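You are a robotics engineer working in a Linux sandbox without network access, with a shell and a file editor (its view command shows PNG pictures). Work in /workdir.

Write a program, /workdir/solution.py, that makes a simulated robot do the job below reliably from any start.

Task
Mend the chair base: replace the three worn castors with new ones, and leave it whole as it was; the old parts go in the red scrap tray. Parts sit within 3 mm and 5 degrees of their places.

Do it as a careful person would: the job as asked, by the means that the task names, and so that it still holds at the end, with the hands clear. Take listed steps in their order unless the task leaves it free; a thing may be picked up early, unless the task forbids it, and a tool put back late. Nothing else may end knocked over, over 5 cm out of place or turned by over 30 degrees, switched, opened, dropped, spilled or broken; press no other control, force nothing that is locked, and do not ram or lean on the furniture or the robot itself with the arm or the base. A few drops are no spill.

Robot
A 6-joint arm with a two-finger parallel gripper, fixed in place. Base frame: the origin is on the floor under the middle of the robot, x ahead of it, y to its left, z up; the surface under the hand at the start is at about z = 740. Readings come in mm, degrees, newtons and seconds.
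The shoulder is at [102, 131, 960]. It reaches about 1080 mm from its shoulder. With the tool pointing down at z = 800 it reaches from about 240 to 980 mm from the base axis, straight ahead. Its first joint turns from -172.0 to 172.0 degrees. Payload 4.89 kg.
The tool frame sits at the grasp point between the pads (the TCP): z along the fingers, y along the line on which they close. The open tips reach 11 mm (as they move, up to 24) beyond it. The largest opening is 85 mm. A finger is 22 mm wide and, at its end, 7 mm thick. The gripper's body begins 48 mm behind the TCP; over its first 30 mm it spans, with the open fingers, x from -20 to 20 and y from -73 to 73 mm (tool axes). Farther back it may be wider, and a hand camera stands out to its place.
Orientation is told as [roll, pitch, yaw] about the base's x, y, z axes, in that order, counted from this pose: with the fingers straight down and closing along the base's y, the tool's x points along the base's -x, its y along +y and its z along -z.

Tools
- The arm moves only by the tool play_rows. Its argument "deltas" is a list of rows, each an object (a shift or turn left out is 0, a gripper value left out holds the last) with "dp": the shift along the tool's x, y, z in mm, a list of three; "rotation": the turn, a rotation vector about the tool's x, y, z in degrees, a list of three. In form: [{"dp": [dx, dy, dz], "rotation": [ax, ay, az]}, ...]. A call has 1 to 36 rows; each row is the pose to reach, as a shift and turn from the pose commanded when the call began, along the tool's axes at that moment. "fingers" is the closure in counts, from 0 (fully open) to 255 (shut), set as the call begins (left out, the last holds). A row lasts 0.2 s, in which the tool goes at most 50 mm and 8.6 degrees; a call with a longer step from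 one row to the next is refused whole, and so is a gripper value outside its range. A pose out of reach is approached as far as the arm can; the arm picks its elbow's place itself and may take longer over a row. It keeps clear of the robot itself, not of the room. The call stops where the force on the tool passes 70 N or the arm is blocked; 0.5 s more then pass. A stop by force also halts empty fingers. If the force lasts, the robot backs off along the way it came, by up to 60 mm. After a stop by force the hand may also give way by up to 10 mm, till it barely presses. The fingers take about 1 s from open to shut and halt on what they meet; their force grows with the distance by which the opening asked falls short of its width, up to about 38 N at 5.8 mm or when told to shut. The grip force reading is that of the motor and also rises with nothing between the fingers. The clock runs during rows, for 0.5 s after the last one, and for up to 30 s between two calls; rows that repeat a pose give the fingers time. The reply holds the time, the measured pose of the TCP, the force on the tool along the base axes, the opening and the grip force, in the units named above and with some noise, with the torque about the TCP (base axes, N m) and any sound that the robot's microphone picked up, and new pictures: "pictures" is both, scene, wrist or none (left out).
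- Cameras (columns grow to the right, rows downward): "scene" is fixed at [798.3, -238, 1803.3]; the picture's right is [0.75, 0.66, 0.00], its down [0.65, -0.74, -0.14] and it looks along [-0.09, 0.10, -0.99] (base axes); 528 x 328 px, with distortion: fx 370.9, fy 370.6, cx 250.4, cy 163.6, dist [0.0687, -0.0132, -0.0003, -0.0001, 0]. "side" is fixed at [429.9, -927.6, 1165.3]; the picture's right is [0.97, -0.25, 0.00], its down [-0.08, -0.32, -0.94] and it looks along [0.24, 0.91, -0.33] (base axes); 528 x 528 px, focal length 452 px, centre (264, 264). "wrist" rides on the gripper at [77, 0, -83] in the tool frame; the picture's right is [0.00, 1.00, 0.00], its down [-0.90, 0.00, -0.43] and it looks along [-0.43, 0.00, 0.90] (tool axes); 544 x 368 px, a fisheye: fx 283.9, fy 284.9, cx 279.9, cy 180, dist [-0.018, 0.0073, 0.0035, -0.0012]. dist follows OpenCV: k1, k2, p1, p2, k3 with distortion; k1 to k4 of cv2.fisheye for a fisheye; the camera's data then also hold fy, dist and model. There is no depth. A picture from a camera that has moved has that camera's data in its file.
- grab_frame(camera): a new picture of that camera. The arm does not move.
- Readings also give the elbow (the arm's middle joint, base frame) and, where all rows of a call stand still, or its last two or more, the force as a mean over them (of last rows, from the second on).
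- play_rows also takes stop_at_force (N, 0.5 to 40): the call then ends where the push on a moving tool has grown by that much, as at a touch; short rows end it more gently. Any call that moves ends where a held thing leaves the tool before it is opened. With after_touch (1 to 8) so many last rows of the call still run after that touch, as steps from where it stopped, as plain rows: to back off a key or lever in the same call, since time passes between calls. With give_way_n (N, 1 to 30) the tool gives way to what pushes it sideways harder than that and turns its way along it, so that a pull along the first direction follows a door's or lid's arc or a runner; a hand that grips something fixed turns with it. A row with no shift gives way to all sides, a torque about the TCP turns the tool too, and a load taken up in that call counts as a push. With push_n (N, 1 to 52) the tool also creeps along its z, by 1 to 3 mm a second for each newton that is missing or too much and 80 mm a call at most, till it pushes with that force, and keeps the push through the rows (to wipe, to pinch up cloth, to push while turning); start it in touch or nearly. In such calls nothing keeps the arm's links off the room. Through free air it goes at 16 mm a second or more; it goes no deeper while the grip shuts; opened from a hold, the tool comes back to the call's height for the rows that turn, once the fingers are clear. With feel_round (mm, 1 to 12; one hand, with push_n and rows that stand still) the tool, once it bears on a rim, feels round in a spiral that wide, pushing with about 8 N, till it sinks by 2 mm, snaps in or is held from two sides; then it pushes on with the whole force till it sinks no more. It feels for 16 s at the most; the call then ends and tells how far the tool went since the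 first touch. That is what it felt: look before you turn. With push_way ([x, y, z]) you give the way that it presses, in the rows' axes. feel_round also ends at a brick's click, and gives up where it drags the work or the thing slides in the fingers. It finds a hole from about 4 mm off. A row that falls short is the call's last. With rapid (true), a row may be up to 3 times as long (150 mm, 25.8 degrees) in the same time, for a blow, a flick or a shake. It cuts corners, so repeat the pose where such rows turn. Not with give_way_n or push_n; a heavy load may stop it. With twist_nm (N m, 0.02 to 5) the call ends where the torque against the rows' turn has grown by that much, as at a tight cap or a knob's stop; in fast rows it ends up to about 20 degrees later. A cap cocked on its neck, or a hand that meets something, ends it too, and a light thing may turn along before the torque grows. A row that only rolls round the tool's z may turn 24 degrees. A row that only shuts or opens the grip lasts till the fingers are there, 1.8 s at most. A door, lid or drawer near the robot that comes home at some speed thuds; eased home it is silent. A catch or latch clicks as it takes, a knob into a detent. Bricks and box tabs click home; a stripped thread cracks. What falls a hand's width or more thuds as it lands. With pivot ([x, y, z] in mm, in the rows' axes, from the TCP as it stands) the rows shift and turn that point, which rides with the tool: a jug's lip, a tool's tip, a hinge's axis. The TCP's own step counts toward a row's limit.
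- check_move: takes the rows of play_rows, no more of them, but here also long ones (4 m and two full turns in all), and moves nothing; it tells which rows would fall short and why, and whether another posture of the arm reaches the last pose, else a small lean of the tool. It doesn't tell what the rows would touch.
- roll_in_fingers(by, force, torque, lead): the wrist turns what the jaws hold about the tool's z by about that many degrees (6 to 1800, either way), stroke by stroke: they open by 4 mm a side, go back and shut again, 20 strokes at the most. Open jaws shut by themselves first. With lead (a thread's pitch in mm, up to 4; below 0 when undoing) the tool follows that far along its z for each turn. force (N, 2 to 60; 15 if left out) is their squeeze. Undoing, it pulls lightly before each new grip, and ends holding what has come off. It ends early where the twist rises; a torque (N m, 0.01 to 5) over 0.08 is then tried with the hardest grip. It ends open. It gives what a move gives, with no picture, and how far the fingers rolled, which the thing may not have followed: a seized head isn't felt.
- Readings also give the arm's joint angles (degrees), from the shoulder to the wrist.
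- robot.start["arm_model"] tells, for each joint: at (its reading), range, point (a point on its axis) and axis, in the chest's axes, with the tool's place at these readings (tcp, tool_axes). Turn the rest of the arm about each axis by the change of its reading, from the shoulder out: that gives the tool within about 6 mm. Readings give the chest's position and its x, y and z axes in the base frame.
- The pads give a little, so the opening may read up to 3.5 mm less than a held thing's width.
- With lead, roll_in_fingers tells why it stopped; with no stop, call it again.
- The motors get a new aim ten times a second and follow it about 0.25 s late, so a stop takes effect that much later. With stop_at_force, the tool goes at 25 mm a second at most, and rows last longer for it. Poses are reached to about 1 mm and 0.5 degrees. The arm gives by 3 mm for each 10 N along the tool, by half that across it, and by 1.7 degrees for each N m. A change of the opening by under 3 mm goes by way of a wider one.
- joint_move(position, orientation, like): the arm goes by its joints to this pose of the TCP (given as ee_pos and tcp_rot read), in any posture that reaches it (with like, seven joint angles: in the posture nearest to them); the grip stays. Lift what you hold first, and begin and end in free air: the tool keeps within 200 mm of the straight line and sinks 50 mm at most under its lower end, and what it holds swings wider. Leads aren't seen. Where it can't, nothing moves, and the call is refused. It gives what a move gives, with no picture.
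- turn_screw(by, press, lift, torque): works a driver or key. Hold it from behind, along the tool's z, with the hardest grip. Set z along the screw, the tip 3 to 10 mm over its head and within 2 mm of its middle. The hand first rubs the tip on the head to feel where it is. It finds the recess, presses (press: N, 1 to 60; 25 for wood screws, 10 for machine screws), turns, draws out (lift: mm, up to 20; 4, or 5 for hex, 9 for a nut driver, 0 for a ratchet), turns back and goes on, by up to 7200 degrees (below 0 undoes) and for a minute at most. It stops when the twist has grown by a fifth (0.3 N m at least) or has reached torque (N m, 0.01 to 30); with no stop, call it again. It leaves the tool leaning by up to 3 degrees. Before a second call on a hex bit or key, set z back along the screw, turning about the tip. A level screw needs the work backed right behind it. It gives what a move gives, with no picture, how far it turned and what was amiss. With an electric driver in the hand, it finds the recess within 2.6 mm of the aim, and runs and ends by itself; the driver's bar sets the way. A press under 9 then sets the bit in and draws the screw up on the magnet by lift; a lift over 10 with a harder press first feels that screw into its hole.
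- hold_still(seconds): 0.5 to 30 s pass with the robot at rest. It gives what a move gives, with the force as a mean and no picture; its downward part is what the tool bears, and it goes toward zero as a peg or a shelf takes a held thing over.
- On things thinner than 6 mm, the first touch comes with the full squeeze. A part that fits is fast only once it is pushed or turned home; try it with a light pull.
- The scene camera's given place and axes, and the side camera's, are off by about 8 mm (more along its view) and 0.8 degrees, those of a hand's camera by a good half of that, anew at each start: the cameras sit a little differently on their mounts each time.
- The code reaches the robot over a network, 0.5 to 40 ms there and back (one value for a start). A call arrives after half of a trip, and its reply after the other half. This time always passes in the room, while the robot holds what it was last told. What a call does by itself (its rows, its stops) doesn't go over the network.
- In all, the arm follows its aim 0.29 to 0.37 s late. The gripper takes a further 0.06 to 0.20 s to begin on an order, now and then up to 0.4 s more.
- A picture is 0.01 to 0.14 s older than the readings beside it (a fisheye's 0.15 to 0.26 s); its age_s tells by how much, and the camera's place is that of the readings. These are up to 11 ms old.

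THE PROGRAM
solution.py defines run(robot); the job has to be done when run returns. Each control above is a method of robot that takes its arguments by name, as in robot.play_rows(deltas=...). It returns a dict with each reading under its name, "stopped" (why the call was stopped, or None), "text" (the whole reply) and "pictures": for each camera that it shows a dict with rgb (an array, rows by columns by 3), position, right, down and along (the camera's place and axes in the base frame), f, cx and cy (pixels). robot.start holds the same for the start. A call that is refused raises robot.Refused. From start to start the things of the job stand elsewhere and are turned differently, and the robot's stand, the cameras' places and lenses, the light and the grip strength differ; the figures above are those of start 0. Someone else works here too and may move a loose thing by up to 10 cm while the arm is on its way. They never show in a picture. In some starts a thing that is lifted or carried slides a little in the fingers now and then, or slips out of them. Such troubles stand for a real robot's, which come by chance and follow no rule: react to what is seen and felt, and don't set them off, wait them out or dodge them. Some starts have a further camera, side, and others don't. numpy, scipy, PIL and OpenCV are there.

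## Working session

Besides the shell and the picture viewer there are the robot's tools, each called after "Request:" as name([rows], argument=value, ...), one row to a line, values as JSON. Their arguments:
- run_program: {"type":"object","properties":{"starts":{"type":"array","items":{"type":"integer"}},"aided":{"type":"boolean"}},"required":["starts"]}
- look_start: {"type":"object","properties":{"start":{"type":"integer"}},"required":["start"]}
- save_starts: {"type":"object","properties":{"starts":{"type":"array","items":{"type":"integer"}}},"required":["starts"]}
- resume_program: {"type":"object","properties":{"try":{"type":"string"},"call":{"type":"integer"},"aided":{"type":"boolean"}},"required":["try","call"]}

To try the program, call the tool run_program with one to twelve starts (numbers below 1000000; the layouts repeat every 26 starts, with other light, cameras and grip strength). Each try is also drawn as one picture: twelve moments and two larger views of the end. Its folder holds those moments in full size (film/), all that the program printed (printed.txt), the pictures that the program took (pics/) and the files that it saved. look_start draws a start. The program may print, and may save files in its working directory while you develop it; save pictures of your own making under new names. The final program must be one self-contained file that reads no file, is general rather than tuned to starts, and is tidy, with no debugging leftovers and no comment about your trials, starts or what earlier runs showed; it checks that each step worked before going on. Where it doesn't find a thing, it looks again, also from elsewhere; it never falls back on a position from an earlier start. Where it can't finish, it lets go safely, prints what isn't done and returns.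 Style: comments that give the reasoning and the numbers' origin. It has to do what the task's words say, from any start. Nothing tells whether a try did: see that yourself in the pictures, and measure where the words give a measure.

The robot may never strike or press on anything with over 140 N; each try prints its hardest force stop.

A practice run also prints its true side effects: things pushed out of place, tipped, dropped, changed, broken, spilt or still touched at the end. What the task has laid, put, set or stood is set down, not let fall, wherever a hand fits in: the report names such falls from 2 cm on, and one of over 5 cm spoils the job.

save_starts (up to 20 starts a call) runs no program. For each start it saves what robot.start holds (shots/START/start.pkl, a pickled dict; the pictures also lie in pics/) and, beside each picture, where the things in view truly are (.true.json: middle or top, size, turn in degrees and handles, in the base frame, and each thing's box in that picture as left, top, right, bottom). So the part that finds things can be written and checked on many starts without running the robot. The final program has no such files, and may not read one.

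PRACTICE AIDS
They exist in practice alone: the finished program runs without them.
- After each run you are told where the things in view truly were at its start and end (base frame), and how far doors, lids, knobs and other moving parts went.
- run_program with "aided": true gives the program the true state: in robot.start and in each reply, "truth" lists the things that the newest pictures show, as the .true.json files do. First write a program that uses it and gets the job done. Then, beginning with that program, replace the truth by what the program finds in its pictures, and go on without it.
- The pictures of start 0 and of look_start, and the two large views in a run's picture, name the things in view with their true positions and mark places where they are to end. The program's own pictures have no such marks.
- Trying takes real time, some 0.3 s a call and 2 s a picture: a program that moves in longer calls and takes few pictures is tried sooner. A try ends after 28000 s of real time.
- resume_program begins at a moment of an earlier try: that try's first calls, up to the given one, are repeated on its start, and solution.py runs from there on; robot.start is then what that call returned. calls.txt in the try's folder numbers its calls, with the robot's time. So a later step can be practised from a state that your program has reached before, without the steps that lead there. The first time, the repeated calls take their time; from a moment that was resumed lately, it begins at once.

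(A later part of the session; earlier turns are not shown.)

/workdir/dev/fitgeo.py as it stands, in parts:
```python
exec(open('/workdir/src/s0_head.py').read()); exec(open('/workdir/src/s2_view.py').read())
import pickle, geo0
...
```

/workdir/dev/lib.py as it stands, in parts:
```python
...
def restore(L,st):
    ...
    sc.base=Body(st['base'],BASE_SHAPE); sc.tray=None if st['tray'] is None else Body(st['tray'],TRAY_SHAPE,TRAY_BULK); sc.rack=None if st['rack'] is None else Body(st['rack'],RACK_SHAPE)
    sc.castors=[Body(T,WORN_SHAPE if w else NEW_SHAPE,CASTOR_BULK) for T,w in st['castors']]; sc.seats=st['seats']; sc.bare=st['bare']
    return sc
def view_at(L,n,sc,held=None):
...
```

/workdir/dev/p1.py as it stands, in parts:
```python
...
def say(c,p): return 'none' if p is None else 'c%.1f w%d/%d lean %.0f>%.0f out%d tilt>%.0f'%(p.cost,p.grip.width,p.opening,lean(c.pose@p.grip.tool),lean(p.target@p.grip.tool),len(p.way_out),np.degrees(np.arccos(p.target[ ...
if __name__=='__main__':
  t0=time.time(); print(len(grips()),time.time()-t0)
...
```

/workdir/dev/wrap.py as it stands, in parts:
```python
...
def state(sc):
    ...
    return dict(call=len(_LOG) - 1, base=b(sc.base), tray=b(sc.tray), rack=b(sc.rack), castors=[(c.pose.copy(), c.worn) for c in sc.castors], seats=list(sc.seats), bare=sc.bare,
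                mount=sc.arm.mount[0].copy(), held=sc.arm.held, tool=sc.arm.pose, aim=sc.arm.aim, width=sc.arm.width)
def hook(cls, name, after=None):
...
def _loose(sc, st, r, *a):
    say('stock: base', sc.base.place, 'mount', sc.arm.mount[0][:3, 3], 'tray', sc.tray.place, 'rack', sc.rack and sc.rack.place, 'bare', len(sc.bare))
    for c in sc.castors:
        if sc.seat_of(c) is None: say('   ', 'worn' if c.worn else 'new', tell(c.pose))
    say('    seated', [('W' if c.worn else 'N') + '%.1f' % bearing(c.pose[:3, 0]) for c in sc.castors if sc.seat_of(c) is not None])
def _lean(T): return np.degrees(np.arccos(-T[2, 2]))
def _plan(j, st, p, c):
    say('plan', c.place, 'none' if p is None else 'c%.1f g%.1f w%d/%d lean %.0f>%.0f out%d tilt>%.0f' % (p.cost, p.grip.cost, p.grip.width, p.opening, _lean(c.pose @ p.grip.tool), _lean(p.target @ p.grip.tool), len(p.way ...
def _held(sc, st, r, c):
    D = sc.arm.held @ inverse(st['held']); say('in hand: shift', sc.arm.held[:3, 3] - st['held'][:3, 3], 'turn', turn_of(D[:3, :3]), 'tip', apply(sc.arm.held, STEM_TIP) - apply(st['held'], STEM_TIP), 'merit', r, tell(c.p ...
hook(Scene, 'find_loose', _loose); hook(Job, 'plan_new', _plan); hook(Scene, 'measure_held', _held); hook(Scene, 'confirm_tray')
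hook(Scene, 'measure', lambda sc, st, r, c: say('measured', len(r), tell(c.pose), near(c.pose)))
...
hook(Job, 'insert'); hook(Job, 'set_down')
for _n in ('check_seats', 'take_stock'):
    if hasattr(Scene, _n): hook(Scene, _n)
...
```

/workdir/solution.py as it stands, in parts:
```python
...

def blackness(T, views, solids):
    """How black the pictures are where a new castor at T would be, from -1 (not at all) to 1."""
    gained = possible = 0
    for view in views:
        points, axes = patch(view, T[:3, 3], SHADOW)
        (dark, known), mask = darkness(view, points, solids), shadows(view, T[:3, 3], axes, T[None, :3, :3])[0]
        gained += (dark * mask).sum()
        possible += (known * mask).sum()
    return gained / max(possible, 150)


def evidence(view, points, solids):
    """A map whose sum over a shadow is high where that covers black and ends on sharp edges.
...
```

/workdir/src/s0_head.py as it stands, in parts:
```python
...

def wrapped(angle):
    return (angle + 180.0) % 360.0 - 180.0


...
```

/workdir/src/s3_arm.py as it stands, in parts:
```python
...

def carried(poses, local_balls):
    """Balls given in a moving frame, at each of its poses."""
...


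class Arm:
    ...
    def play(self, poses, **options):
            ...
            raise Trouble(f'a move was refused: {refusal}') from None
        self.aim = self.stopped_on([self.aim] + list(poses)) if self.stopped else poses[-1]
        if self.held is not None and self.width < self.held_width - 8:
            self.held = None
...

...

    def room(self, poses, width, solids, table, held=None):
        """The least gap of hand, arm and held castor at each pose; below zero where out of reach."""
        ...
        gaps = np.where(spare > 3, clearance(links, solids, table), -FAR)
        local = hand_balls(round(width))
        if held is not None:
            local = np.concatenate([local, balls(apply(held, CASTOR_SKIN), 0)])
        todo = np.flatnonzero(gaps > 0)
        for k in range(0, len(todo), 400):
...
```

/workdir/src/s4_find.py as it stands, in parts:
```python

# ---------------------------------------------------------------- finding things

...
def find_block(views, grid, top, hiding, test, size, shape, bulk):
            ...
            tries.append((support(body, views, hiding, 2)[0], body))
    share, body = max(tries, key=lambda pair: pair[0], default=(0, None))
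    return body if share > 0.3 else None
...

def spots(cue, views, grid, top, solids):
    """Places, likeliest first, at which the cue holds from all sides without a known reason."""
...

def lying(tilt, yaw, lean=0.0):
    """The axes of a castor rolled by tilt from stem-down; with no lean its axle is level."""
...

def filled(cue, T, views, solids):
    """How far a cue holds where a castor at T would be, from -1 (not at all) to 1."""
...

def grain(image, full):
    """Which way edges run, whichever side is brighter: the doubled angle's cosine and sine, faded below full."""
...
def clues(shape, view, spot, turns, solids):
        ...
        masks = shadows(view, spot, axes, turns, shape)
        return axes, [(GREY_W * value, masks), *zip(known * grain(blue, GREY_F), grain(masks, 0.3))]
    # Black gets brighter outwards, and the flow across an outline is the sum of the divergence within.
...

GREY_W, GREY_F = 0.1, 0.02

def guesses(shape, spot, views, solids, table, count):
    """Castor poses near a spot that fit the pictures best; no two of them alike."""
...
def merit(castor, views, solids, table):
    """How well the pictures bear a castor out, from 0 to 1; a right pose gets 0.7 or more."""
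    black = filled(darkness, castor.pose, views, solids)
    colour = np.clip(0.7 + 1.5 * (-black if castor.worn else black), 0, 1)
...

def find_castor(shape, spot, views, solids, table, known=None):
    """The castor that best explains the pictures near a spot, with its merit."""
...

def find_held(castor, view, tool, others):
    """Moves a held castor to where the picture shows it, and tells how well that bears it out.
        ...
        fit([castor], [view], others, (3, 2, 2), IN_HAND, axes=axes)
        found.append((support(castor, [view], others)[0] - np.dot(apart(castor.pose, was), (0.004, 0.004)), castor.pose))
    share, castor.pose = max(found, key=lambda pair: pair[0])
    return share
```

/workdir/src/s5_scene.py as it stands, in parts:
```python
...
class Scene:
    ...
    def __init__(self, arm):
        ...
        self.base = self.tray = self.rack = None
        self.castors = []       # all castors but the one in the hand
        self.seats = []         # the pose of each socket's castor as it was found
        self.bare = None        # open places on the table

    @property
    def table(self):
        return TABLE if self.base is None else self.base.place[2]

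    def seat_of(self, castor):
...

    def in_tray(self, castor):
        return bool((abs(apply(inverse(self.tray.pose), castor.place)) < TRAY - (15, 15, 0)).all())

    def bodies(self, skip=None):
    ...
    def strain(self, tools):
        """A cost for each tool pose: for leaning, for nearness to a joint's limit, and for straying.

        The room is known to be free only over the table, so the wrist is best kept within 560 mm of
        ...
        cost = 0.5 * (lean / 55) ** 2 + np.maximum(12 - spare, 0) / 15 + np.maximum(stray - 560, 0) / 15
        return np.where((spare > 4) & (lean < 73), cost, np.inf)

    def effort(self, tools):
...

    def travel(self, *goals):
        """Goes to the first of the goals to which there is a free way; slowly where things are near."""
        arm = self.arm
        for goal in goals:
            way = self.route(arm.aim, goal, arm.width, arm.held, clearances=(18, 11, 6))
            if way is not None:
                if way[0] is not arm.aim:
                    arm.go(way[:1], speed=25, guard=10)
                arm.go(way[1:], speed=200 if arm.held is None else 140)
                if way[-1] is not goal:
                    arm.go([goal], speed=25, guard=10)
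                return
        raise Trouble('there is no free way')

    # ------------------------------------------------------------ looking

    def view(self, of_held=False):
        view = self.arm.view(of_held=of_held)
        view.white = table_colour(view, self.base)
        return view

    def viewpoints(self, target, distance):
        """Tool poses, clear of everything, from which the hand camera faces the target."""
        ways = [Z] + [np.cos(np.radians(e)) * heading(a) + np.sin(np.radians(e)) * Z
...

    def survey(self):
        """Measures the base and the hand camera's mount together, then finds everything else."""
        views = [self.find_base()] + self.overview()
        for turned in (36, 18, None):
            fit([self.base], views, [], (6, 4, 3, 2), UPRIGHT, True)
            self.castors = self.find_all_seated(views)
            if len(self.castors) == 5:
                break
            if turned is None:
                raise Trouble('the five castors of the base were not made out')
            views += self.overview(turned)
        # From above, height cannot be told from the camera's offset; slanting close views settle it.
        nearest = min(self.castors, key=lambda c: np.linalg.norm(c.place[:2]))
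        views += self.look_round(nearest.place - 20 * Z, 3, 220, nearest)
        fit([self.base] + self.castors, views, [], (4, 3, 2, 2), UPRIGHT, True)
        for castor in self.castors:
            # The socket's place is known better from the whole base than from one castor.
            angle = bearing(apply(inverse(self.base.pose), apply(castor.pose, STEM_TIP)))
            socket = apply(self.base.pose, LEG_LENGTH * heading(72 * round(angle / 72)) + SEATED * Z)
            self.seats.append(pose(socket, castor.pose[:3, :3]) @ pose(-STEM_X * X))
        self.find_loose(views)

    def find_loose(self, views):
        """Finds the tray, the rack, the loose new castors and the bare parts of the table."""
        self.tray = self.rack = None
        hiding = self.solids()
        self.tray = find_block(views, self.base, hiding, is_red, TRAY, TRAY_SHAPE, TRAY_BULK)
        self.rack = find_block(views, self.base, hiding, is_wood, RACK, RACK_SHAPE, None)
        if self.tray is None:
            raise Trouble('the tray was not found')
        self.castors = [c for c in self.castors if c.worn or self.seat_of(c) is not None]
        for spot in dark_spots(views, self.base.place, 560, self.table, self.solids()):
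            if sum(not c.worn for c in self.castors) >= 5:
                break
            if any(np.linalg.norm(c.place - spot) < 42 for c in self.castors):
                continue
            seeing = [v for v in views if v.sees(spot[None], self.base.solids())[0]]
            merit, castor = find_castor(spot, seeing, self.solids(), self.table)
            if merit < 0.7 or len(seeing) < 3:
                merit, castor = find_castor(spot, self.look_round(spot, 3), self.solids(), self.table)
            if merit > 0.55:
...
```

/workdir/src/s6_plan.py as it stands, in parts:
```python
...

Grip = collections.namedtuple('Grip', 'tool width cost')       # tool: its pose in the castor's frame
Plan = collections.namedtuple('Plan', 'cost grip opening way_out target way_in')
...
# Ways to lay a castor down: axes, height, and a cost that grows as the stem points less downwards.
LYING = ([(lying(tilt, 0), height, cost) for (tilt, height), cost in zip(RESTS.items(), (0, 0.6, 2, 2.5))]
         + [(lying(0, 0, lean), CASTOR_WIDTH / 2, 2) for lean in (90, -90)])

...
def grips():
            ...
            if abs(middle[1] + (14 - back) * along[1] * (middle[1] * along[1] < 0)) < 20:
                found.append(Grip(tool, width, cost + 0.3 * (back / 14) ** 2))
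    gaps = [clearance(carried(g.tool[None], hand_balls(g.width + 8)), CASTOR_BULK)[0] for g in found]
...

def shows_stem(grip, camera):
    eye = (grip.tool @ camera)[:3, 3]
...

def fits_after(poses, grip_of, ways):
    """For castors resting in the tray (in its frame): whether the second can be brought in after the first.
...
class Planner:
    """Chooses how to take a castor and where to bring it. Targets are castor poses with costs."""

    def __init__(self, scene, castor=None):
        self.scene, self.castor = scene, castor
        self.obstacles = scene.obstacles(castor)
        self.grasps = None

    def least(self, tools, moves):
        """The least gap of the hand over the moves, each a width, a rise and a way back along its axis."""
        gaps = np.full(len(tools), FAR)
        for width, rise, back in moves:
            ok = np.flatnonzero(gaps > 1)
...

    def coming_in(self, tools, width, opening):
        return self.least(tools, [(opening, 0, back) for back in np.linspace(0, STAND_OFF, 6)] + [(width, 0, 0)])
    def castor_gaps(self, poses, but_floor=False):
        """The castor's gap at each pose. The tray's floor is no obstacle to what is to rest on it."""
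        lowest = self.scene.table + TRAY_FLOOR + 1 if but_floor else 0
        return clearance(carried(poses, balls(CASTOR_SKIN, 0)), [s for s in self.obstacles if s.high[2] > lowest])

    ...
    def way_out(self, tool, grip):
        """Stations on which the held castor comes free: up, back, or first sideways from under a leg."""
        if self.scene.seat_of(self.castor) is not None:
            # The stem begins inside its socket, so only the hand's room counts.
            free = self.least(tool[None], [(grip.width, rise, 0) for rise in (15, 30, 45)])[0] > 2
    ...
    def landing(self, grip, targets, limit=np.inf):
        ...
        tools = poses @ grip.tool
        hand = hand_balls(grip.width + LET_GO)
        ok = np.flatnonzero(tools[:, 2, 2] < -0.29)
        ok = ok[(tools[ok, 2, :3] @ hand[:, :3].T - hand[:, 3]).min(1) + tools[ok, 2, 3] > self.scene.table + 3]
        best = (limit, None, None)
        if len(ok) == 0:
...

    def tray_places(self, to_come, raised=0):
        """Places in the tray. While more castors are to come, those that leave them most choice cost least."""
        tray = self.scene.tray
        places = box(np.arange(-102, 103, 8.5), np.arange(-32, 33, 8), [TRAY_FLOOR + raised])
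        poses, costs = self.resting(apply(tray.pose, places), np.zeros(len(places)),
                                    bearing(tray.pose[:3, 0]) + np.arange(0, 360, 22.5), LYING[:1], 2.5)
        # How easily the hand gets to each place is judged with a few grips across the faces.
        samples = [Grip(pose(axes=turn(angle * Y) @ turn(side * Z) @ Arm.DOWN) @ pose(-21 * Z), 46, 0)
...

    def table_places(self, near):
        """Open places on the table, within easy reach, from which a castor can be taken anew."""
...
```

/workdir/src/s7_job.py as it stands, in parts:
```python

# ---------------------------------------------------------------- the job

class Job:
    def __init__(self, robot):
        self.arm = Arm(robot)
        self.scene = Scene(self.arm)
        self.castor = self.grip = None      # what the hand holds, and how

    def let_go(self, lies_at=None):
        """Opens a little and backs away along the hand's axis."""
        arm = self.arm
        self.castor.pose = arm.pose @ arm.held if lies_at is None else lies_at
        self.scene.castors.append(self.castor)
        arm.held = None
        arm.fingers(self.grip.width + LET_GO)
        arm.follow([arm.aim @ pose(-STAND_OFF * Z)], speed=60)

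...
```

```bash
cd /workdir && export OMP_NUM_THREADS=1 OPENBLAS_NUM_THREADS=1 && python - <<'E'
def sub(s,a,b):
    assert s.count(a)==1,(s.count(a),a); return s.replace(a,b)
def cut(s,a,b,new):
    i=s.index(a); j=s.index(b,i) if b else len(s); return s[:i]+new+s[j:]

# ---- arm
p='src/s3_arm.py'; s=open(p).read()
s=sub(s,'''        self.aim = self.stopped_on([self.aim] + list(poses)) if self.stopped else poses[-1]
''','''        if self.stopped:
            self.aim = self.pose if 'now the measured' in self.stopped else self.stopped_on([self.aim] + list(poses))
        else:
            self.aim = poses[-1]
''')
s=sub(s,'''    def room(self, poses, width, solids, table, held=None):''','''    @staticmethod
    def balls(width, held):
        """The hand, and the castor in it, in the tool frame."""
        hand = hand_balls(round(width))
        return hand if held is None else np.concatenate([hand, balls(apply(held, CASTOR_SKIN), 0)])

    def room(self, poses, width, solids, table, held=None):''')
s=sub(s,'''        local = hand_balls(round(width))
        if held is not None:
            local = np.concatenate([local, balls(apply(held, CASTOR_SKIN), 0)])
''','''        local = self.balls(width, held)
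''')
s=sub(s,'''def carried(poses, local_balls):''','''def lowest(poses, local_balls):
    """The height of the lowest of the balls, which are given in a moving frame, at each of its poses."""
    return (poses[:, 2, :3] @ local_balls[:, :3].T - local_balls[:, 3]).min(1) + poses[:, 2, 3]


def carried(poses, local_balls):''')
open(p,'w').write(s)

# ---- find
p='src/s4_find.py'; s=open(p).read()
s=cut(s,'def spots(','def lying','''def spots(shape, views, grid, top, solids):
    """Places, likeliest first, that look like such a castor from all sides without a known reason."""
    grids = np.array([grid + height * Z for height in (28, 56)])     # a castor's middle on table and rack
    disc = cv2.getStructuringElement(cv2.MORPH_ELLIPSE, (9, 9)).astype(np.float32)
    votes = np.zeros(grids.shape[:-1])
    over = top.distance(grid) < 40
    for view in views:
        for k, level in enumerate(grids):
            value, known = np.zeros((2,) + over.shape)
            value[over], known[over] = (darkness if shape is NEW_SHAPE else greyness)(view, level[over], solids)
            if shape is WORN_SHAPE:
                # The floor is rough as well, so only what is seen against the table counts.
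                behind = view.eye + (level - view.eye) * (view.eye[2] - grid[0, 0, 2]) / (view.eye[2] - level[0, 0, 2])
                value *= cv2.erode(known * (top.distance(behind) < -5), np.ones((3, 3)))
            share = cv2.filter2D(value, -1, disc / disc.sum())
            votes[k] += np.minimum(share, 2 * share)
    votes *= top.distance(grid) < 10
    while votes.max() > 0.45:
        spot = grids[np.unravel_index(votes.argmax(), votes.shape)]
        votes[np.linalg.norm((grids - spot)[..., :2], axis=-1) < 42] = 0
        yield spot


''')
s=sub(s,"(GREY_W * value, masks), *zip(known * grain(blue, GREY_F), grain(masks, 0.3))","(0.1 * value, masks), *zip(known * grain(blue, 0.02), grain(masks, 0.3))")
s=sub(s,"\nGREY_W, GREY_F = 0.1, 0.02\n","\n")
s=cut(s,'def filled(','def grain','''def blackness(T, views, solids):
    """How black the pictures are where a castor at T would be, from -1 (not at all) to 1."""
    gained = possible = 0
    for view in views:
        points, axes = patch(view, T[:3, 3], SHADOW)
        (dark, known), mask = darkness(view, points, solids), shadows(view, T[:3, 3], axes, T[None, :3, :3])[0]
        gained += (dark * mask).sum()
        possible += (known * mask).sum()
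    return gained / max(possible, 150)


''')
s=sub(s,"black = filled(darkness, castor.pose, views, solids)","black = blackness(castor.pose, views, solids)")
s=cut(s,'def find_castor(','def find_held','''def fitted(shape, T, views, solids, table):
    """The merit of a castor fitted from T on, and that castor."""
    castor = Body(T, shape, CASTOR_BULK)
    fit([castor], views, solids, (5, 4, 3, 2, 2))
    return merit(castor, views, solids, table), castor


def find_castor(shape, spot, views, solids, table, known=None):
    """The castor that best explains the pictures near a spot, with its merit. A known pose has a head start."""
    solids = in_line(solids, views, spot)
    found = []
    if known is not None:
        worth, castor = fitted(shape, known, views, solids, table)
        found.append((worth + 0.05 * (worth > 0.55), castor))
    if not found or found[0][0] < 0.8:
        found += [fitted(shape, T, views, solids, table) for T in guesses(shape, spot, views, solids, table, 8)]
        # A fit may have stuck halfway, so the best one is begun once more.
        found.append(fitted(shape, best_of(found)[1].pose, views, solids, table))
    return best_of(found)


def find_seated(place, views, others, rises=(0,)):
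    """The castor, black or grey, whose stem stands at place (at its axle's height); None if there is none."""
    # Whichever way it faces, its wheels cover the stem's axis.
    dark, known = np.sum([darkness(view, place + box(*[(-4, 4)] * 3), others) for view in views], axis=(0, 2))
    shape = NEW_SHAPE if dark > 0.2 * known else WORN_SHAPE
    tries = [Body(pose(place + rise * Z, turn(yaw * Z)) @ pose(-STEM_X * X), shape, CASTOR_BULK)
             for rise in rises for yaw in range(0, 360, 15)]
    near = [s for s in others if np.linalg.norm(s.middle - place) < s.radius + 120]
    castor = max(tries, key=lambda c: support(c, views, near, 2.5)[0])
    fit([castor], views, others, (4, 3, 2), UPRIGHT)
    return castor if support(castor, views, others)[0] > 0.45 else None


''')
s=sub(s,"(0.004, 0.004)), castor.pose))","(0.004, 0.007)), castor.pose))")
s=sub(s,"share, castor.pose = max(found, key=lambda pair: pair[0])","share, castor.pose = best_of(found)")
s=sub(s,"share, body = max(tries, key=lambda pair: pair[0], default=(0, None))","share, body = best_of(tries + [(0, None)])")
open(p,'w').write(s)

p='src/s0_head.py'; s=open(p).read()
s=sub(s,'''def wrapped(angle):
    return (angle + 180.0) % 360.0 - 180.0
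''','''def best_of(pairs):
    """The pair whose first item, its score, is highest."""
    return max(pairs, key=lambda pair: pair[0])
''')
open(p,'w').write(s)

# ---- scene
p='src/s5_scene.py'; s=open(p).read()
s=sub(s,'''        self.castors = []       # all castors but the one in the hand
        self.seats = []         # the pose of each socket's castor as it was found
        self.bare = None        # open places on the table
''','''        self.castors = []       # all castors but the one in the hand
        self.taken = None       # the castor last taken; it is in the hand while arm.held is set
        self.seats = []         # the pose of each socket's castor as it was found
        self.worn_count = 0
        self.top = None         # the space over the table
        self.bare = None        # open places on the table
        self.mishaps = []       # tool poses at which something went wrong
''')
s=sub(s,'''    def in_tray(self, castor):
        return bool((abs(apply(inverse(self.tray.pose), castor.place)) < TRAY - (15, 15, 0)).all())
''','''    def sits_well(self, castor):
        """Within the task's 3 mm and 5 degrees of its seat, less what a measurement may be off."""
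        seat = self.seat_of(castor)
        return seat is not None and bool(np.less(apart(castor.pose, seat), (2.5, 4)).all())

    def in_tray(self, place):
        """Whether a castor with its axle at this place lies in the tray, and not on its rim."""
        return bool((abs(apply(inverse(self.tray.pose), place)) < TRAY + (-15, -15, 20)).all())

    def missing(self, shape):
        """How many such castors are not accounted for."""
        known = self.castors + [self.taken] * (self.arm.held is not None)
        return (len(self.seats) if shape is NEW_SHAPE else self.worn_count) - sum(c.shape is shape for c in known)
''')
s=sub(s,'''        """A cost for each tool pose: for leaning, for nearness to a joint's limit, and for straying.
''','''        """A cost for each tool pose: for leaning, for nearness to a joint's limit or a mishap, and for straying.
''')
s=sub(s,'''        return np.where((spare > 4) & (lean < 73), cost, np.inf)
''','''        for T in self.mishaps:
            near = np.linalg.norm(tools[:, :3, 3] - T[:3, 3], axis=1) < 25
            cost += 0.7 * near * (tools[:, :3, 2] @ T[:3, 2] > 0.93) * (abs(tools[:, :3, 1] @ T[:3, 1]) > 0.93)
        return np.where((spare > 4) & (lean < 73), cost, np.inf)
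''')
s=cut(s,'    def travel(','    # -----------------','''    def travel(self, *goals):
        """Goes to the first of the goals to which there is a free way.

        It feels its way where things are near, and from 90 mm over the table down, where a thing
        that someone has moved could be.
        """
        arm = self.arm
        for goal in goals:
            way = self.route(arm.aim, goal, arm.width, arm.held, clearances=(18, 11, 6))
            if way is None:
                continue
            if way[0] is not arm.aim:
                arm.go(way[:1], speed=25, guard=10)
            path = arm.kinematics.path(way)
            last = max(np.flatnonzero(lowest(path, arm.balls(arm.width, arm.held)) > self.table + 90), default=0)
            if last > 0:
                arm.go(path[1:last + 1], speed=200 if arm.held is None else 140)
            if last < len(path) - 1 or way[-1] is not goal:
                arm.go([*path[last + 1:], goal], speed=25, guard=10)
            return
        raise Trouble('there is no free way')

''')
s=cut(s,'    def survey(',None,'''    def survey(self):
        """Measures the base and the hand camera's mount together, and notes how each castor sits."""
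        views = [self.find_base()] + self.overview()
        for turned in (36, 18, None):
            fit([self.base], views, [], (6, 4, 3, 2), UPRIGHT, True)
            self.castors = self.find_all_seated(views)
            if len(self.castors) == 5 and sum(c.worn for c in self.castors) == 3:
                break
            if turned is None:
                raise Trouble('three worn and two good castors were not made out on the base')
            views += self.overview(turned)
        # From above, height cannot be told from the camera's offset; slanting close views settle it.
        nearest = min(self.castors, key=lambda c: np.linalg.norm(c.place[:2]))
        views += self.look_round(nearest.place - 20 * Z, 3, 220, nearest)
        fit([self.base] + self.castors, views, [], (4, 3, 2, 2), UPRIGHT, True)
        for castor in self.castors:
            # The socket's place is known better from the whole base than from one castor.
            angle = bearing(apply(inverse(self.base.pose), apply(castor.pose, STEM_TIP)))
            socket = apply(self.base.pose, LEG_LENGTH * heading(72 * round(angle / 72)) + SEATED * Z)
            self.seats.append(pose(socket, castor.pose[:3, :3]) @ pose(-STEM_X * X))
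        self.worn_count = sum(c.worn for c in self.castors)
        self.top = find_top(views, self.base.place, self.solids())
        return views

    def take_stock(self):
        """Finds everything anew. Where something is missing, it looks from above the legs as well."""
        views = self.overview() if self.seats else self.survey()
        self.check_seats(views)
        grid = plane(self.base.place, 660, 6, self.table)
        for again in (False, True):
            if again:
                views += self.overview(36)
            self.tray = self.rack = None
            self.tray, self.rack = [find_block(views, grid, self.top, self.solids(), *looks) for looks in (
                (is_red, TRAY, TRAY_SHAPE, TRAY_BULK), (is_wood, RACK, RACK_SHAPE, None))]
            self.find_loose(views, grid)
            if self.tray and self.rack and self.missing(NEW_SHAPE) <= 0 and self.missing(WORN_SHAPE) <= 0:
                break
        if self.tray is None:
            raise Trouble('the tray was not found')
        grid = grid[::4, ::4]
        share, seen = colour_map(views, grid, is_bare, self.solids())
        self.bare = grid[(share > 0.6) & (seen > 1) & (self.top.distance(grid) < -70)
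                         & (np.linalg.norm(grid - self.base.place, axis=-1) < 440)]

    def check_seats(self, views):
        """Finds what each socket holds; it takes a closer look at whatever is not as expected."""
        for seat in self.seats:
            place = apply(seat, STEM_X * X)
            known = next((c for c in self.castors if self.seat_of(c) is seat), None)
            seen = find_seated(place, views, self.base.solids())
            if (known or seen) and not (known and seen and seen.worn == known.worn and self.sits_well(seen)):
                seen = find_seated(place, views + self.look_round(place, 3, skip=known), self.base.solids(), (0, 7, 14))
            self.castors = [c for c in self.castors + [seen] if c is not known and c is not None]

    def seeing(self, views, place):
        return [view for view in views if view.sees(place[None], self.base.solids())[0]]

    def find_loose(self, views, grid):
        """Finds the loose castors: where they were, where the pictures suggest one, and where one was lost."""
        lost = []
        for castor in [c for c in self.castors if self.seat_of(c) is None]:
            solids = in_line(self.solids(castor), views, castor.place)
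            worth, seen = fitted(castor.shape, castor.pose, views, solids, self.table)
            if worth > 0.65:
                castor.pose = seen.pose
            else:
                self.castors.remove(castor)
                lost.append(castor)
        for shape in (NEW_SHAPE, WORN_SHAPE):
            tried = []
            while self.missing(shape) > 0 and len(tried) < 8:
                places = itertools.chain(itertools.islice(spots(shape, views, grid, self.top, self.solids()), 6),
                                         (c.place for c in lost if c.shape is shape))
                done = tried + [c.place for c in self.castors]
                spot = next((p for p in places if cdist([p], done).min(initial=np.inf) > 32), None)
                if spot is None:
                    break
                tried.append(spot)
                near = self.seeing(views, spot)
                worth, castor = find_castor(shape, spot, near, self.solids(), self.table) if len(near) > 2 else (0, None)
                if worth < 0.7:
                    worth, castor = find_castor(shape, spot, near + self.look_round(spot, 3), self.solids(), self.table)
                if worth > 0.55 and cdist([castor.place], [c.place for c in self.castors]).min(initial=np.inf) > 35:
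                    self.castors.append(castor)

    def measure(self, castor):
        """Measures a loose castor from close by, and returns the pictures."""
        views = []
        for count, enough in ((2, 0.7), (1, 0.65), (1, 0.55)):
            views = self.look_round(castor.place, count, skip=castor, views=views)
            worth, seen = find_castor(castor.shape, castor.place, views, self.solids(castor), self.table, castor.pose)
            if worth > enough:
                castor.pose = seen.pose
                return views
            if worth < 0.3:
                break
        raise Trouble('a castor is not where it was expected')

    def confirm(self, castor, views):
        """A last look before the hand closes in on a loose castor, since it may have been moved."""
        view = self.view()
        solids = in_line(self.solids(castor), [view], castor.place)
        share, count = support(castor, [view], solids)
        if share < 0.4 and count > 30:
            raise Trouble('a castor is no longer where it was')
        fit([castor], views + [view], self.solids(castor), (3, 2))

    def confirm_tray(self):
        """The same for the tray: its outline is there, and it is red within."""
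        view = self.view()
        others = [s for b in self.bodies(self.tray) for s in b.solids()]
        within = apply(self.tray.pose, box(np.arange(-130, 131, 10), np.arange(-55, 56, 10), [TRAY[2]]))
        within = within[view.sees(within)]
        within = within[np.isinf(first_hit(others, view.eye, unit(within - view.eye)))]
        red = is_red(view.sample(view.rgb, view.pixels(within)) / view.white)
        share, count = support(self.tray, [view], others, 3)
        if (share < 0.55 and count > 40) or (~red).sum() > 0.3 * len(red) + 5:
            raise Trouble('the tray is no longer where it was')

    def measure_held(self):
        """Finds how the castor sits between the fingers, where it may have slid."""
        castor, view, tool = self.taken, self.view(of_held=True), self.arm.pose
        castor.pose = tool @ self.arm.held
        share = find_held(castor, view, tool, in_line(self.solids(), [view], castor.place))
        self.arm.held = inverse(tool) @ castor.pose
        return share
''')
open(p,'w').write(s)

# ---- plan
p='src/s6_plan.py'; s=open(p).read()
s=sub(s,'''    """Chooses how to take a castor and where to bring it. Targets are castor poses with costs."""

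    def __init__(self, scene, castor=None):
        self.scene, self.castor = scene, castor
        self.obstacles = scene.obstacles(castor)
        self.grasps = None
''','''    """Chooses how to take a castor and where to bring it. Targets are castor poses with costs.

    For the castor in the hand, grip is the one by which it is held, and only the landing is left to choose.
    """

    def __init__(self, scene, castor, grip=None):
        self.scene, self.castor = scene, castor
        self.obstacles = scene.obstacles(castor)
        self.grip = grip
        self.grasps = None if grip is None else [(grip.cost, grip, None)]
''')
s=sub(s,'''        if self.scene.seat_of(self.castor) is not None:
            # The stem''','''        if self.grip is not None:
            return [self.scene.arm.aim]
        if self.scene.seat_of(self.castor) is not None:
            # The stem''')
s=sub(s,'''        hand = hand_balls(grip.width + LET_GO)
        ok = np.flatnonzero(tools[:, 2, 2] < -0.29)
        ok = ok[(tools[ok, 2, :3] @ hand[:, :3].T - hand[:, 3]).min(1) + tools[ok, 2, 3] > self.scene.table + 3]
        best''','''        ok = self.off_table(tools, grip.width + LET_GO)
        best''')
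s=sub(s,'''    def coming_in(self''','''    def off_table(self, tools, width):
        """Which of the poses point downwards and keep the hand off the table: a quick first test."""
        ok = np.flatnonzero(tools[:, 2, 2] < -0.29)
        return ok[lowest(tools[ok], hand_balls(width)) > self.scene.table + 3]

    def coming_in(self''')
s=sub(s,'''        lowest = self.scene.table + TRAY_FLOOR + 1 if but_floor else 0
        return clearance(carried(poses, balls(CASTOR_SKIN, 0)), [s for s in self.obstacles if s.high[2] > lowest])''',
'''        floor = self.scene.table + TRAY_FLOOR + 1 if but_floor else 0
        return clearance(carried(poses, balls(CASTOR_SKIN, 0)), [s for s in self.obstacles if s.high[2] > floor])''')
s=sub(s,'''    def tray_places(self, to_come, raised=0):
        """Places in the tray. While more castors are to come, those that leave them most choice cost least."""
        tray = self.scene.tray
        places = box(np.arange(-102, 103, 8.5), np.arange(-32, 33, 8), [TRAY_FLOOR + raised])
        poses, costs = self.resting(apply(tray.pose, places), np.zeros(len(places)),
                                    bearing(tray.pose[:3, 0]) + np.arange(0, 360, 22.5), LYING[:1], 2.5)
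''','''    def tray_places(self, rests, raised=0):
        tray = self.scene.tray
        places = box(np.arange(-102, 103, 8.5), np.arange(-32, 33, 8), [TRAY_FLOOR + raised])
        return self.resting(apply(tray.pose, places), np.zeros(len(places)),
                            bearing(tray.pose[:3, 0]) + np.arange(0, 360, 22.5), rests, 2.5)

    def packed(self, to_come):
        """Places on the tray's floor, stem down. Those that leave most choice to the castors to come cost least."""
        tray = self.scene.tray
        poses, costs = self.tray_places(LYING[:1])
''')
s=cut(s,'    def table_places(',None,'''    def table_places(self):
        """Open places on the table, within easy reach, from which a castor can be taken anew."""
        places = self.scene.bare
        gaps = np.min([s.distance(places + height * Z) for s in self.obstacles for height in (20, 80, 140)], axis=0)
        reach = np.linalg.norm(places[:, :2], axis=1)
        costs = (np.maximum(95 - gaps, 0) / 30 + np.maximum(abs(reach - 620) - 130, 0) / 100
                 + np.linalg.norm(places - self.castor.place, axis=1) / 600)
        chosen = []
        for k in np.argsort(costs):
            if len(chosen) < 12 and all(np.linalg.norm(places[k] - places[other]) > 60 for other in chosen):
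                chosen.append(k)
        rests = LYING
        if self.grip is not None:
            # Failing all else, it is let down just as it hangs in the upright hand.
            axes = Arm.DOWN @ self.grip.tool[:3, :3].T
            rests = rests + [(axes, -(CASTOR_SKIN @ axes[2]).min(), 5)]
        return self.resting(places[chosen], costs[chosen], np.arange(0, 360, 30), rests, 10)

    def stopovers(self):
        """Places on the table for a new castor, with the cost of getting it from there into a socket.

        That is judged with every other grip of one depth; where none of them does, it takes a further stopover.
        """
        poses, costs = self.table_places()
        onward, seats = np.full(len(poses), 3.0), self.free_seats()
        for grip in [g for g in grips() if g.cost < SURE and g.back in (6, 7) and g.angle % 20 == 0]:
            cost = grip.cost + hides_stem(grip, self.scene.arm.camera) + self.landing(grip, seats, 3)[0]
            tools = poses @ grip.tool
            ok = self.off_table(tools, grip.width + 20)
            if cost < 3 and len(ok):
                total = cost + self.scene.strain(tools[ok])
                ok, total = ok[total < onward[ok] - 0.1], total[total < onward[ok] - 0.1]
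                total += tightness(self.least(tools[ok], [(grip.width + 20, 0, 0), (grip.width + 20, 0, STAND_OFF)]))
                onward[ok] = np.minimum(onward[ok], total)
        return poses, onward + np.where(onward < 3, costs - 0.8 * self.tilt_costs(poses), costs)
''')
s=sub(s,"Grip = collections.namedtuple('Grip', 'tool width cost')       # tool: its pose in the castor's frame","Grip = collections.namedtuple('Grip', 'tool width cost back angle', defaults=(0, 0))    # tool: in the castor's frame")
s=sub(s,"found.append(Grip(tool, width, cost + 0.3 * (back / 14) ** 2))","found.append(Grip(tool, width, cost + 0.3 * (back / 14) ** 2, back, angle))")
s=cut(s,'def shows_stem','def fits_after','''def hides_stem(grip, camera):
    """The cost of a grip in which the hand camera cannot see the stem, and so misjudges a swivel."""
    eye = (grip.tool @ camera)[:3, 3]
    return 0.5 * np.isfinite(first_hit(NEW_SHAPE[:5], eye, unit(STEM_TIP + 6 * Z - eye)[None])[0])


''')
# the attitude's own cost is only a rough guide, which the look-ahead replaces where it finds a way
s=sub(s,"        return poses, onward + np.where(onward < 3, costs - 0.8 * self.tilt_costs(poses), costs)\n","        return poses, costs + onward\n")
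s=sub(s,"zip(RESTS.items(), (0, 0.6, 2, 2.5))]\n         + [(lying(0, 0, lean), CASTOR_WIDTH / 2, 2) for lean in (90, -90)])","zip(RESTS.items(), (0, 0.3, 1, 1.5))]\n         + [(lying(0, 0, lean), CASTOR_WIDTH / 2, 0.6) for lean in (90, -90)])")
open(p,'w').write(s)

open('src/s7_job.py','w').write('''

# ---------------------------------------------------------------- the job

class Job:
    """Takes one castor after the other to where it belongs, and looks again after anything unexpected."""

    def __init__(self, robot):
        self.arm = Arm(robot)
        self.scene = Scene(self.arm)
        self.grip = None        # the grip last taken, as it was planned
        self.refits = 0

    @property
    def holding(self):
        """The grip on the castor in the hand, as last measured; None for an empty hand."""
        return None if self.arm.held is None else self.grip._replace(tool=inverse(self.arm.held))

    def tool_for(self, T):
        return T @ inverse(self.arm.held)

    # ------------------------------------------------------------ moves

    def take(self, castor, plan, views):
        """Grasps a castor and brings it clear of its socket or of whatever lies round it."""
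        arm, scene = self.arm, self.scene
        planned = castor.pose @ plan.grip.tool
        arm.fingers(plan.opening)
        scene.travel(planned @ pose(-STAND_OFF * Z))
        if views:
            scene.confirm(castor, views)
        tool = castor.pose @ plan.grip.tool
        outside = tool @ pose(-STAND_OFF * Z)
        try:
            arm.go([outside, tool], speed=25, guard=5)
            arm.settle(tool)
            arm.fingers(0)
            if abs(arm.width - plan.grip.width) > 4:
                raise Trouble(f'the fingers closed to {arm.width:.0f} mm, not to {plan.grip.width} mm')
        except Trouble:
            scene.mishaps.append(tool)
            arm.fingers(plan.opening)
            arm.follow([outside], speed=25, guard=10)
            raise
        seated = scene.seat_of(castor) is not None
        scene.castors.remove(castor)
        scene.taken, self.grip = castor, plan.grip
        arm.held, arm.held_width = inverse(arm.pose) @ castor.pose, arm.width
        # A stem leaves its socket at about 10 N, and the fingers hold 35 N.
        if not arm.follow([T @ inverse(planned) @ arm.aim for T in plan.way_out], speed=25, guard=28 if seated else 10):
            scene.mishaps.append(tool)
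            arm.follow([tool], speed=25, guard=10)
            self.let_go()
            raise Trouble('a castor did not come free')

    def let_go(self, lies_at=None):
        """Opens a little and backs away along the hand's axis."""
        arm, castor = self.arm, self.scene.taken
        castor.pose = arm.pose @ arm.held if lies_at is None else lies_at
        self.scene.castors.append(castor)
        arm.held = None
        arm.fingers(self.grip.width + LET_GO)
        arm.follow([arm.aim @ pose(-STAND_OFF * Z)], speed=25, guard=8)

    def deliver(self, target, way_in):
        """Brings the held castor to its target. One that has slid too far for that stays in the hand."""
        arm, scene = self.arm, self.scene
        hover, to_tray = shifted(target, HOVER * way_in), scene.in_tray(target[:3, 3])
        if to_tray:
            scene.travel(*(self.tool_for(shifted(hover, far * way_in)) for far in (50, 25, 0)))
            scene.confirm_tray()
        scene.travel(self.tool_for(hover))
        scene.measure_held()
        gaps, ways = Planner(scene, scene.taken).setting_down(target[None], self.holding)
        if gaps[0] < 1 or np.isinf(scene.strain(self.tool_for(target)[None])[0]):
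            return
        hover = shifted(target, HOVER * ways[0])
        scene.travel(self.tool_for(hover))
        if scene.seat_of(Body(target, NEW_SHAPE)) is not None:
            self.insert(target)
        else:
            self.set_down(target, ways[0])
            if to_tray:
                scene.measure(scene.taken)

    def set_down(self, target, way_in):
        """Lowers the castor until it touches, and leaves it there."""
        arm, scene = self.arm, self.scene
        hover = arm.aim
        touched = not (arm.follow([self.tool_for(shifted(target, 6 * way_in / way_in[2]))], speed=25, guard=4)
                       and arm.follow([self.tool_for(shifted(target, way_in)), self.tool_for(shifted(target, -10 * Z))],
                                      speed=8, guard=2.5))
        raised = apply(target, CASTOR_SKIN)[:, 2].min() > scene.table + TRAY_FLOOR + 5
        if (arm.pose @ arm.held)[2, 3] > target[2, 3] + 12 or not (touched or raised):
            scene.mishaps.append(self.tool_for(target))
            arm.follow([hover], speed=25, guard=10)
            raise Trouble('a castor did not meet the ground where it should')
        self.let_go()

    def insert(self, seat):
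        """Pushes the stem home. A castor that does not take is lifted out again and stays in the hand."""
        arm = self.arm
        hover, above = arm.aim, self.tool_for(shifted(seat, (STEM_DEPTH + 6) * Z))
        arm.sounds.clear()
        if arm.follow([above], speed=25, guard=6):
            arm.settle(above)
            # The aim lies 5 mm beyond the seat, for the arm's give under the 14 N.
            arm.follow([shifted(arm.aim, -(STEM_DEPTH + 11) * Z)], speed=8, guard=14)
            if 'snap' not in arm.sounds:
                arm.feel_in(16)
            if 'snap' in arm.sounds and self.stays():
                return self.let_go(seat)
        self.scene.mishaps.append(self.tool_for(seat))
        arm.go([shifted(arm.aim, (hover[2, 3] - arm.aim[2, 3]) * Z)], speed=25, guard=45)

    def stays(self):
        """A light pull of 3 N, a third of what draws a stem out, in steps that add 3 N at most."""
        arm = self.arm
        height = arm.pose[2, 3]
        while arm.force[2] > -3 and arm.pose[2, 3] < height + 4:
            arm.play([shifted(arm.aim, max(0.5, 0.15 * arm.force[2]) * Z)] * 2)
        return arm.force[2] <= -3

    # ------------------------------------------------------------ choices

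    def plan_worn(self, castor, to_come):
        """Onto the tray's floor if there is room, else as low over it as can be, else aside to be taken anew."""
        planner = Planner(self.scene, castor, self.holding)
        # A grip that may swivel is only for a castor which lies so that no other gets at it.
        unsure = np.inf if self.scene.seat_of(castor) is not None else 0 if self.holding else 3
        for targets in [lambda: planner.packed(to_come), lambda: planner.tray_places(LYING),
                        *(functools.partial(planner.tray_places, LYING[:2], raised) for raised in (14, 28, 42)),
                        planner.table_places]:
            plan = planner.plan(targets(), lambda grip: (
                0.6 * hides_stem(grip, self.arm.camera) if grip.cost < SURE else unsure))
            if plan:
                return plan
        return None

    def plan_new(self, castor):
        """Straight into a socket if that goes well, else by way of an open place on the table."""
        planner = Planner(self.scene, castor, self.holding)
        plans = [planner.plan(planner.free_seats(), lambda grip: (
            hides_stem(grip, self.arm.camera) if grip.cost < SURE else np.inf))]
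        if plans[0] is None or plans[0].cost > 1.8:
            plans.append(planner.plan(planner.stopovers(), lambda grip: 0.6))
        return min(filter(None, plans), key=lambda plan: plan.cost, default=None)

    def most_urgent(self, loose):
        """The new castor to take next: one that is easy now, or that filled sockets would fence in."""
        def cost(castor):
            plan = self.plan_new(castor)
            if plan is None:
                return np.inf
            now, later = Planner(self.scene, castor), Planner(self.scene, castor)
            later.obstacles += [s for seat in later.free_seats()[0] for s in placed(CASTOR_BULK, seat)]
            now, later = (min([cost for cost, *_ in planner.free_grasps()], default=5) for planner in (now, later))
            return plan.cost - 5 * (later - now)

        return min(loose, key=cost) if len(loose) > 1 else loose[0]

    def step(self):
        """Moves one castor; False if there is none left to move."""
        scene = self.scene
        worn = [c for c in scene.castors if c.worn and not scene.in_tray(c.place)]
        loose = [c for c in scene.castors if not c.worn and scene.seat_of(c) is None]
        askew = [c for c in scene.castors if not c.worn and c not in loose and not scene.sits_well(c)]
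        if self.holding:
            castor = scene.taken
            castor.pose = self.arm.pose @ self.arm.held
        elif worn:
            castor = min(worn, key=lambda c: np.linalg.norm(c.place - scene.tray.place))
        elif loose and len(scene.castors) - len(loose) - sum(c.worn for c in scene.castors) < len(scene.seats):
            castor = self.most_urgent(loose)
        elif askew and self.refits < 2:
            castor = askew[0]
            self.refits += 1
        else:
            return False
        views = [] if self.holding or scene.seat_of(castor) is not None else scene.measure(castor)
        plan = self.plan_worn(castor, sum(c is not castor for c in worn)) if castor.worn else self.plan_new(castor)
        if plan is None:
            raise Trouble('no way was found to move a castor')
        if not self.holding:
            self.take(castor, plan, views)
        self.deliver(plan.target, plan.way_in)
        return True

    def work(self):
        """Goes on until a fresh look finds nothing left to do, or too much has gone wrong."""
        fresh, stale, troubles = False, True, 0
        for _ in range(60):
            try:
                if stale:
                    self.scene.take_stock()
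                    fresh, stale = True, False
                if self.step():
                    fresh = False
                elif fresh:
                    return
                else:
                    stale = True
            except Trouble as trouble:
                print(f'Looking again: {trouble}.')
                stale, troubles = True, troubles + 1
                if troubles > 14:
                    return

    def finish(self):
        """Leaves the hand empty and clear, and tells what is not done."""
        arm, scene = self.arm, self.scene
        try:
            if self.holding:
                arm.follow([shifted(arm.aim, (scene.table - arm.aim[2, 3]) * Z)], speed=25, guard=4)
                self.let_go()
            if arm.aim[2, 3] < scene.table + 200:
                scene.travel(*(shifted(arm.aim, rise * Z) for rise in (200, 120, 60)))
        except Trouble as trouble:
            print(f'The hand may not be clear: {trouble}.')
        fitted_count = sum(not c.worn and scene.sits_well(c) for c in scene.castors)
        scrapped = sum(c.worn and scene.in_tray(c.place) for c in scene.castors) if scene.tray else 0
        if fitted_count < 5:
            print(f'Not done: {5 - fitted_count} of the five sockets lack a sound castor that sits well.')
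        if scrapped < 3:
            print(f'Not done: {3 - scrapped} of the three worn castors are not in the scrap tray.')
        if fitted_count == 5 and scrapped == 3:
            print('Done: the base has five sound castors, and the three worn ones lie in the scrap tray.')


def run(robot):
    job = Job(robot)
    try:
        job.work()
    finally:
        job.finish()
''')

p='dev/wrap.py'; s=open(p).read()
s=sub(s,"mount=sc.arm.mount[0].copy(),","top=None if sc.top is None else sc.top.corners, mishaps=list(sc.mishaps), taken=sc.taken and sc.taken.worn, mount=sc.arm.mount[0].copy(),")
s=sub(s,"'tray', sc.tray.place,","'tray', sc.tray.place, 'top', sc.top.low[:2], sc.top.high[:2],")
s=sub(s,"def _plan(j, st, p, c):","def _plan(j, st, p, c, *a):")
s=sub(s,"def _held(sc, st, r, c):\n","def _held(sc, st, r):\n    c = sc.taken\n")
s=sub(s,"'merit', r,","'merit %.2f' % r,")
s=sub(s,"hook(Scene, 'find_loose', _loose); hook(Job, 'plan_new', _plan);","hook(Scene, 'take_stock', _loose); hook(Scene, 'find_loose'); hook(Job, 'plan_new', _plan); hook(Job, 'plan_worn', _plan); hook(Job, 'deliver'); hook(Job, 'stays', lambda j, st, r: say('stays', r, j.arm.force));")
s=sub(s,"for _n in ('check_seats', 'take_stock'):","for _n in ('check_seats',):")
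s=sub(s,"say('    seated', [('W' if c.worn else 'N') + '%.1f' % bearing(c.pose[:3, 0])","say('    seated', [('W' if c.worn else 'N') + '%.1f/%.1f' % apart(c.pose, sc.seat_of(c))")
open(p,'w').write(s)
p='dev/lib.py'; s=open(p).read()
s=sub(s,"sc.bare=st['bare']\n","sc.bare=st['bare']; sc.worn_count=3; sc.mishaps=st.get('mishaps',[])\n    if st.get('top') is not None: sc.top=Solid(st['top'])\n    if st.get('held') is not None: sc.taken=Body(st['tool']@st['held'],WORN_SHAPE if st.get('taken') else NEW_SHAPE,CASTOR_BULK)\n")
open(p,'w').write(s)
p='dev/p1.py'; s=open(p).read()
s=cut(s,"if __name__",None,'''def job_for(sc):
    j=Job(Fake(sc.arm.robot.start)); j.arm=sc.arm; j.scene=sc; return j
if __name__=='__main__':
  for i in map(int,sys.argv[2:]):
    sc=truth_scene(i,int(sys.argv[1])); j=job_for(sc); t0=time.time()
    sc.castors=[c for c in sc.castors if not c.worn]; print(i)
    for step in range(9):
        loose=[c for c in sc.castors if not c.worn and sc.seat_of(c) is None]
        if not loose: break
        t0=time.time(); c=j.most_urgent(loose); p=j.plan_new(c)
        if not p: print('    STUCK',[(np.degrees(np.arccos(c.pose[2,2])).round(),c.place.round()) for c in loose]); break
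        if p.cost>1.2 or p.target[2,2]<.99: print('    tilt %3.0f r %3.0f:'%(np.degrees(np.arccos(c.pose[2,2])),np.linalg.norm((c.place-sc.base.place)[:2])),say(c,p),'g%.1f'%p.grip.cost,'%.1fs'%(time.time()-t0),flush=True)
        c.pose=p.target
''')
open(p,'w').write(s)
E
grep -n wrapped src/*; dev/build.sh dev/wrap.py; python -m pyflakes solution.py 2>&1 | head; cd dev; (timeout 560 python p1.py 1 0 1 2 3 4 5 6 7 8 9 10 11 12 > l0 2>&1 &  timeout 560 python p1.py 1 13 14 15 16 17 18 19 20 21 22 23 24 25 > l1 2>&1; wait); cat l0 l1
```

```text
python3.13: No module named pyflakes
0
    tilt  42 r 165: c3.1 w54/74 lean 19>19 out1 tilt>42 g1.2 1.1s
Traceback (most recent call last):
  File "/workdir/dev/p1.py", line 35, in <module>
    sc=truth_scene(i,int(sys.argv[1])); j=job_for(sc); t0=time.time()
  File "/workdir/dev/p1.py", line 24, in truth_scene
    if sc.tray is None: sc.tray=find_block([v],sc.base,hid,is_red,TRAY,TRAY_SHAPE,TRAY_BULK)
                                ~~~~~~~~~~^^^^^^^^^^^^^^^^^^^^^^^^^^^^^^^^^^^^^^^^^^^^^^^^^^
TypeError: find_block() missing 1 required positional argument: 'bulk'
Traceback (most recent call last):
  File "/workdir/dev/p1.py", line 35, in <module>
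    sc=truth_scene(i,int(sys.argv[1])); j=job_for(sc); t0=time.time()
  File "/workdir/dev/p1.py", line 24, in truth_scene
    if sc.tray is None: sc.tray=find_block([v],sc.base,hid,is_red,TRAY,TRAY_SHAPE,TRAY_BULK)
                                ~~~~~~~~~~^^^^^^^^^^^^^^^^^^^^^^^^^^^^^^^^^^^^^^^^^^^^^^^^^^
TypeError: find_block() missing 1 required positional argument: 'bulk'
```

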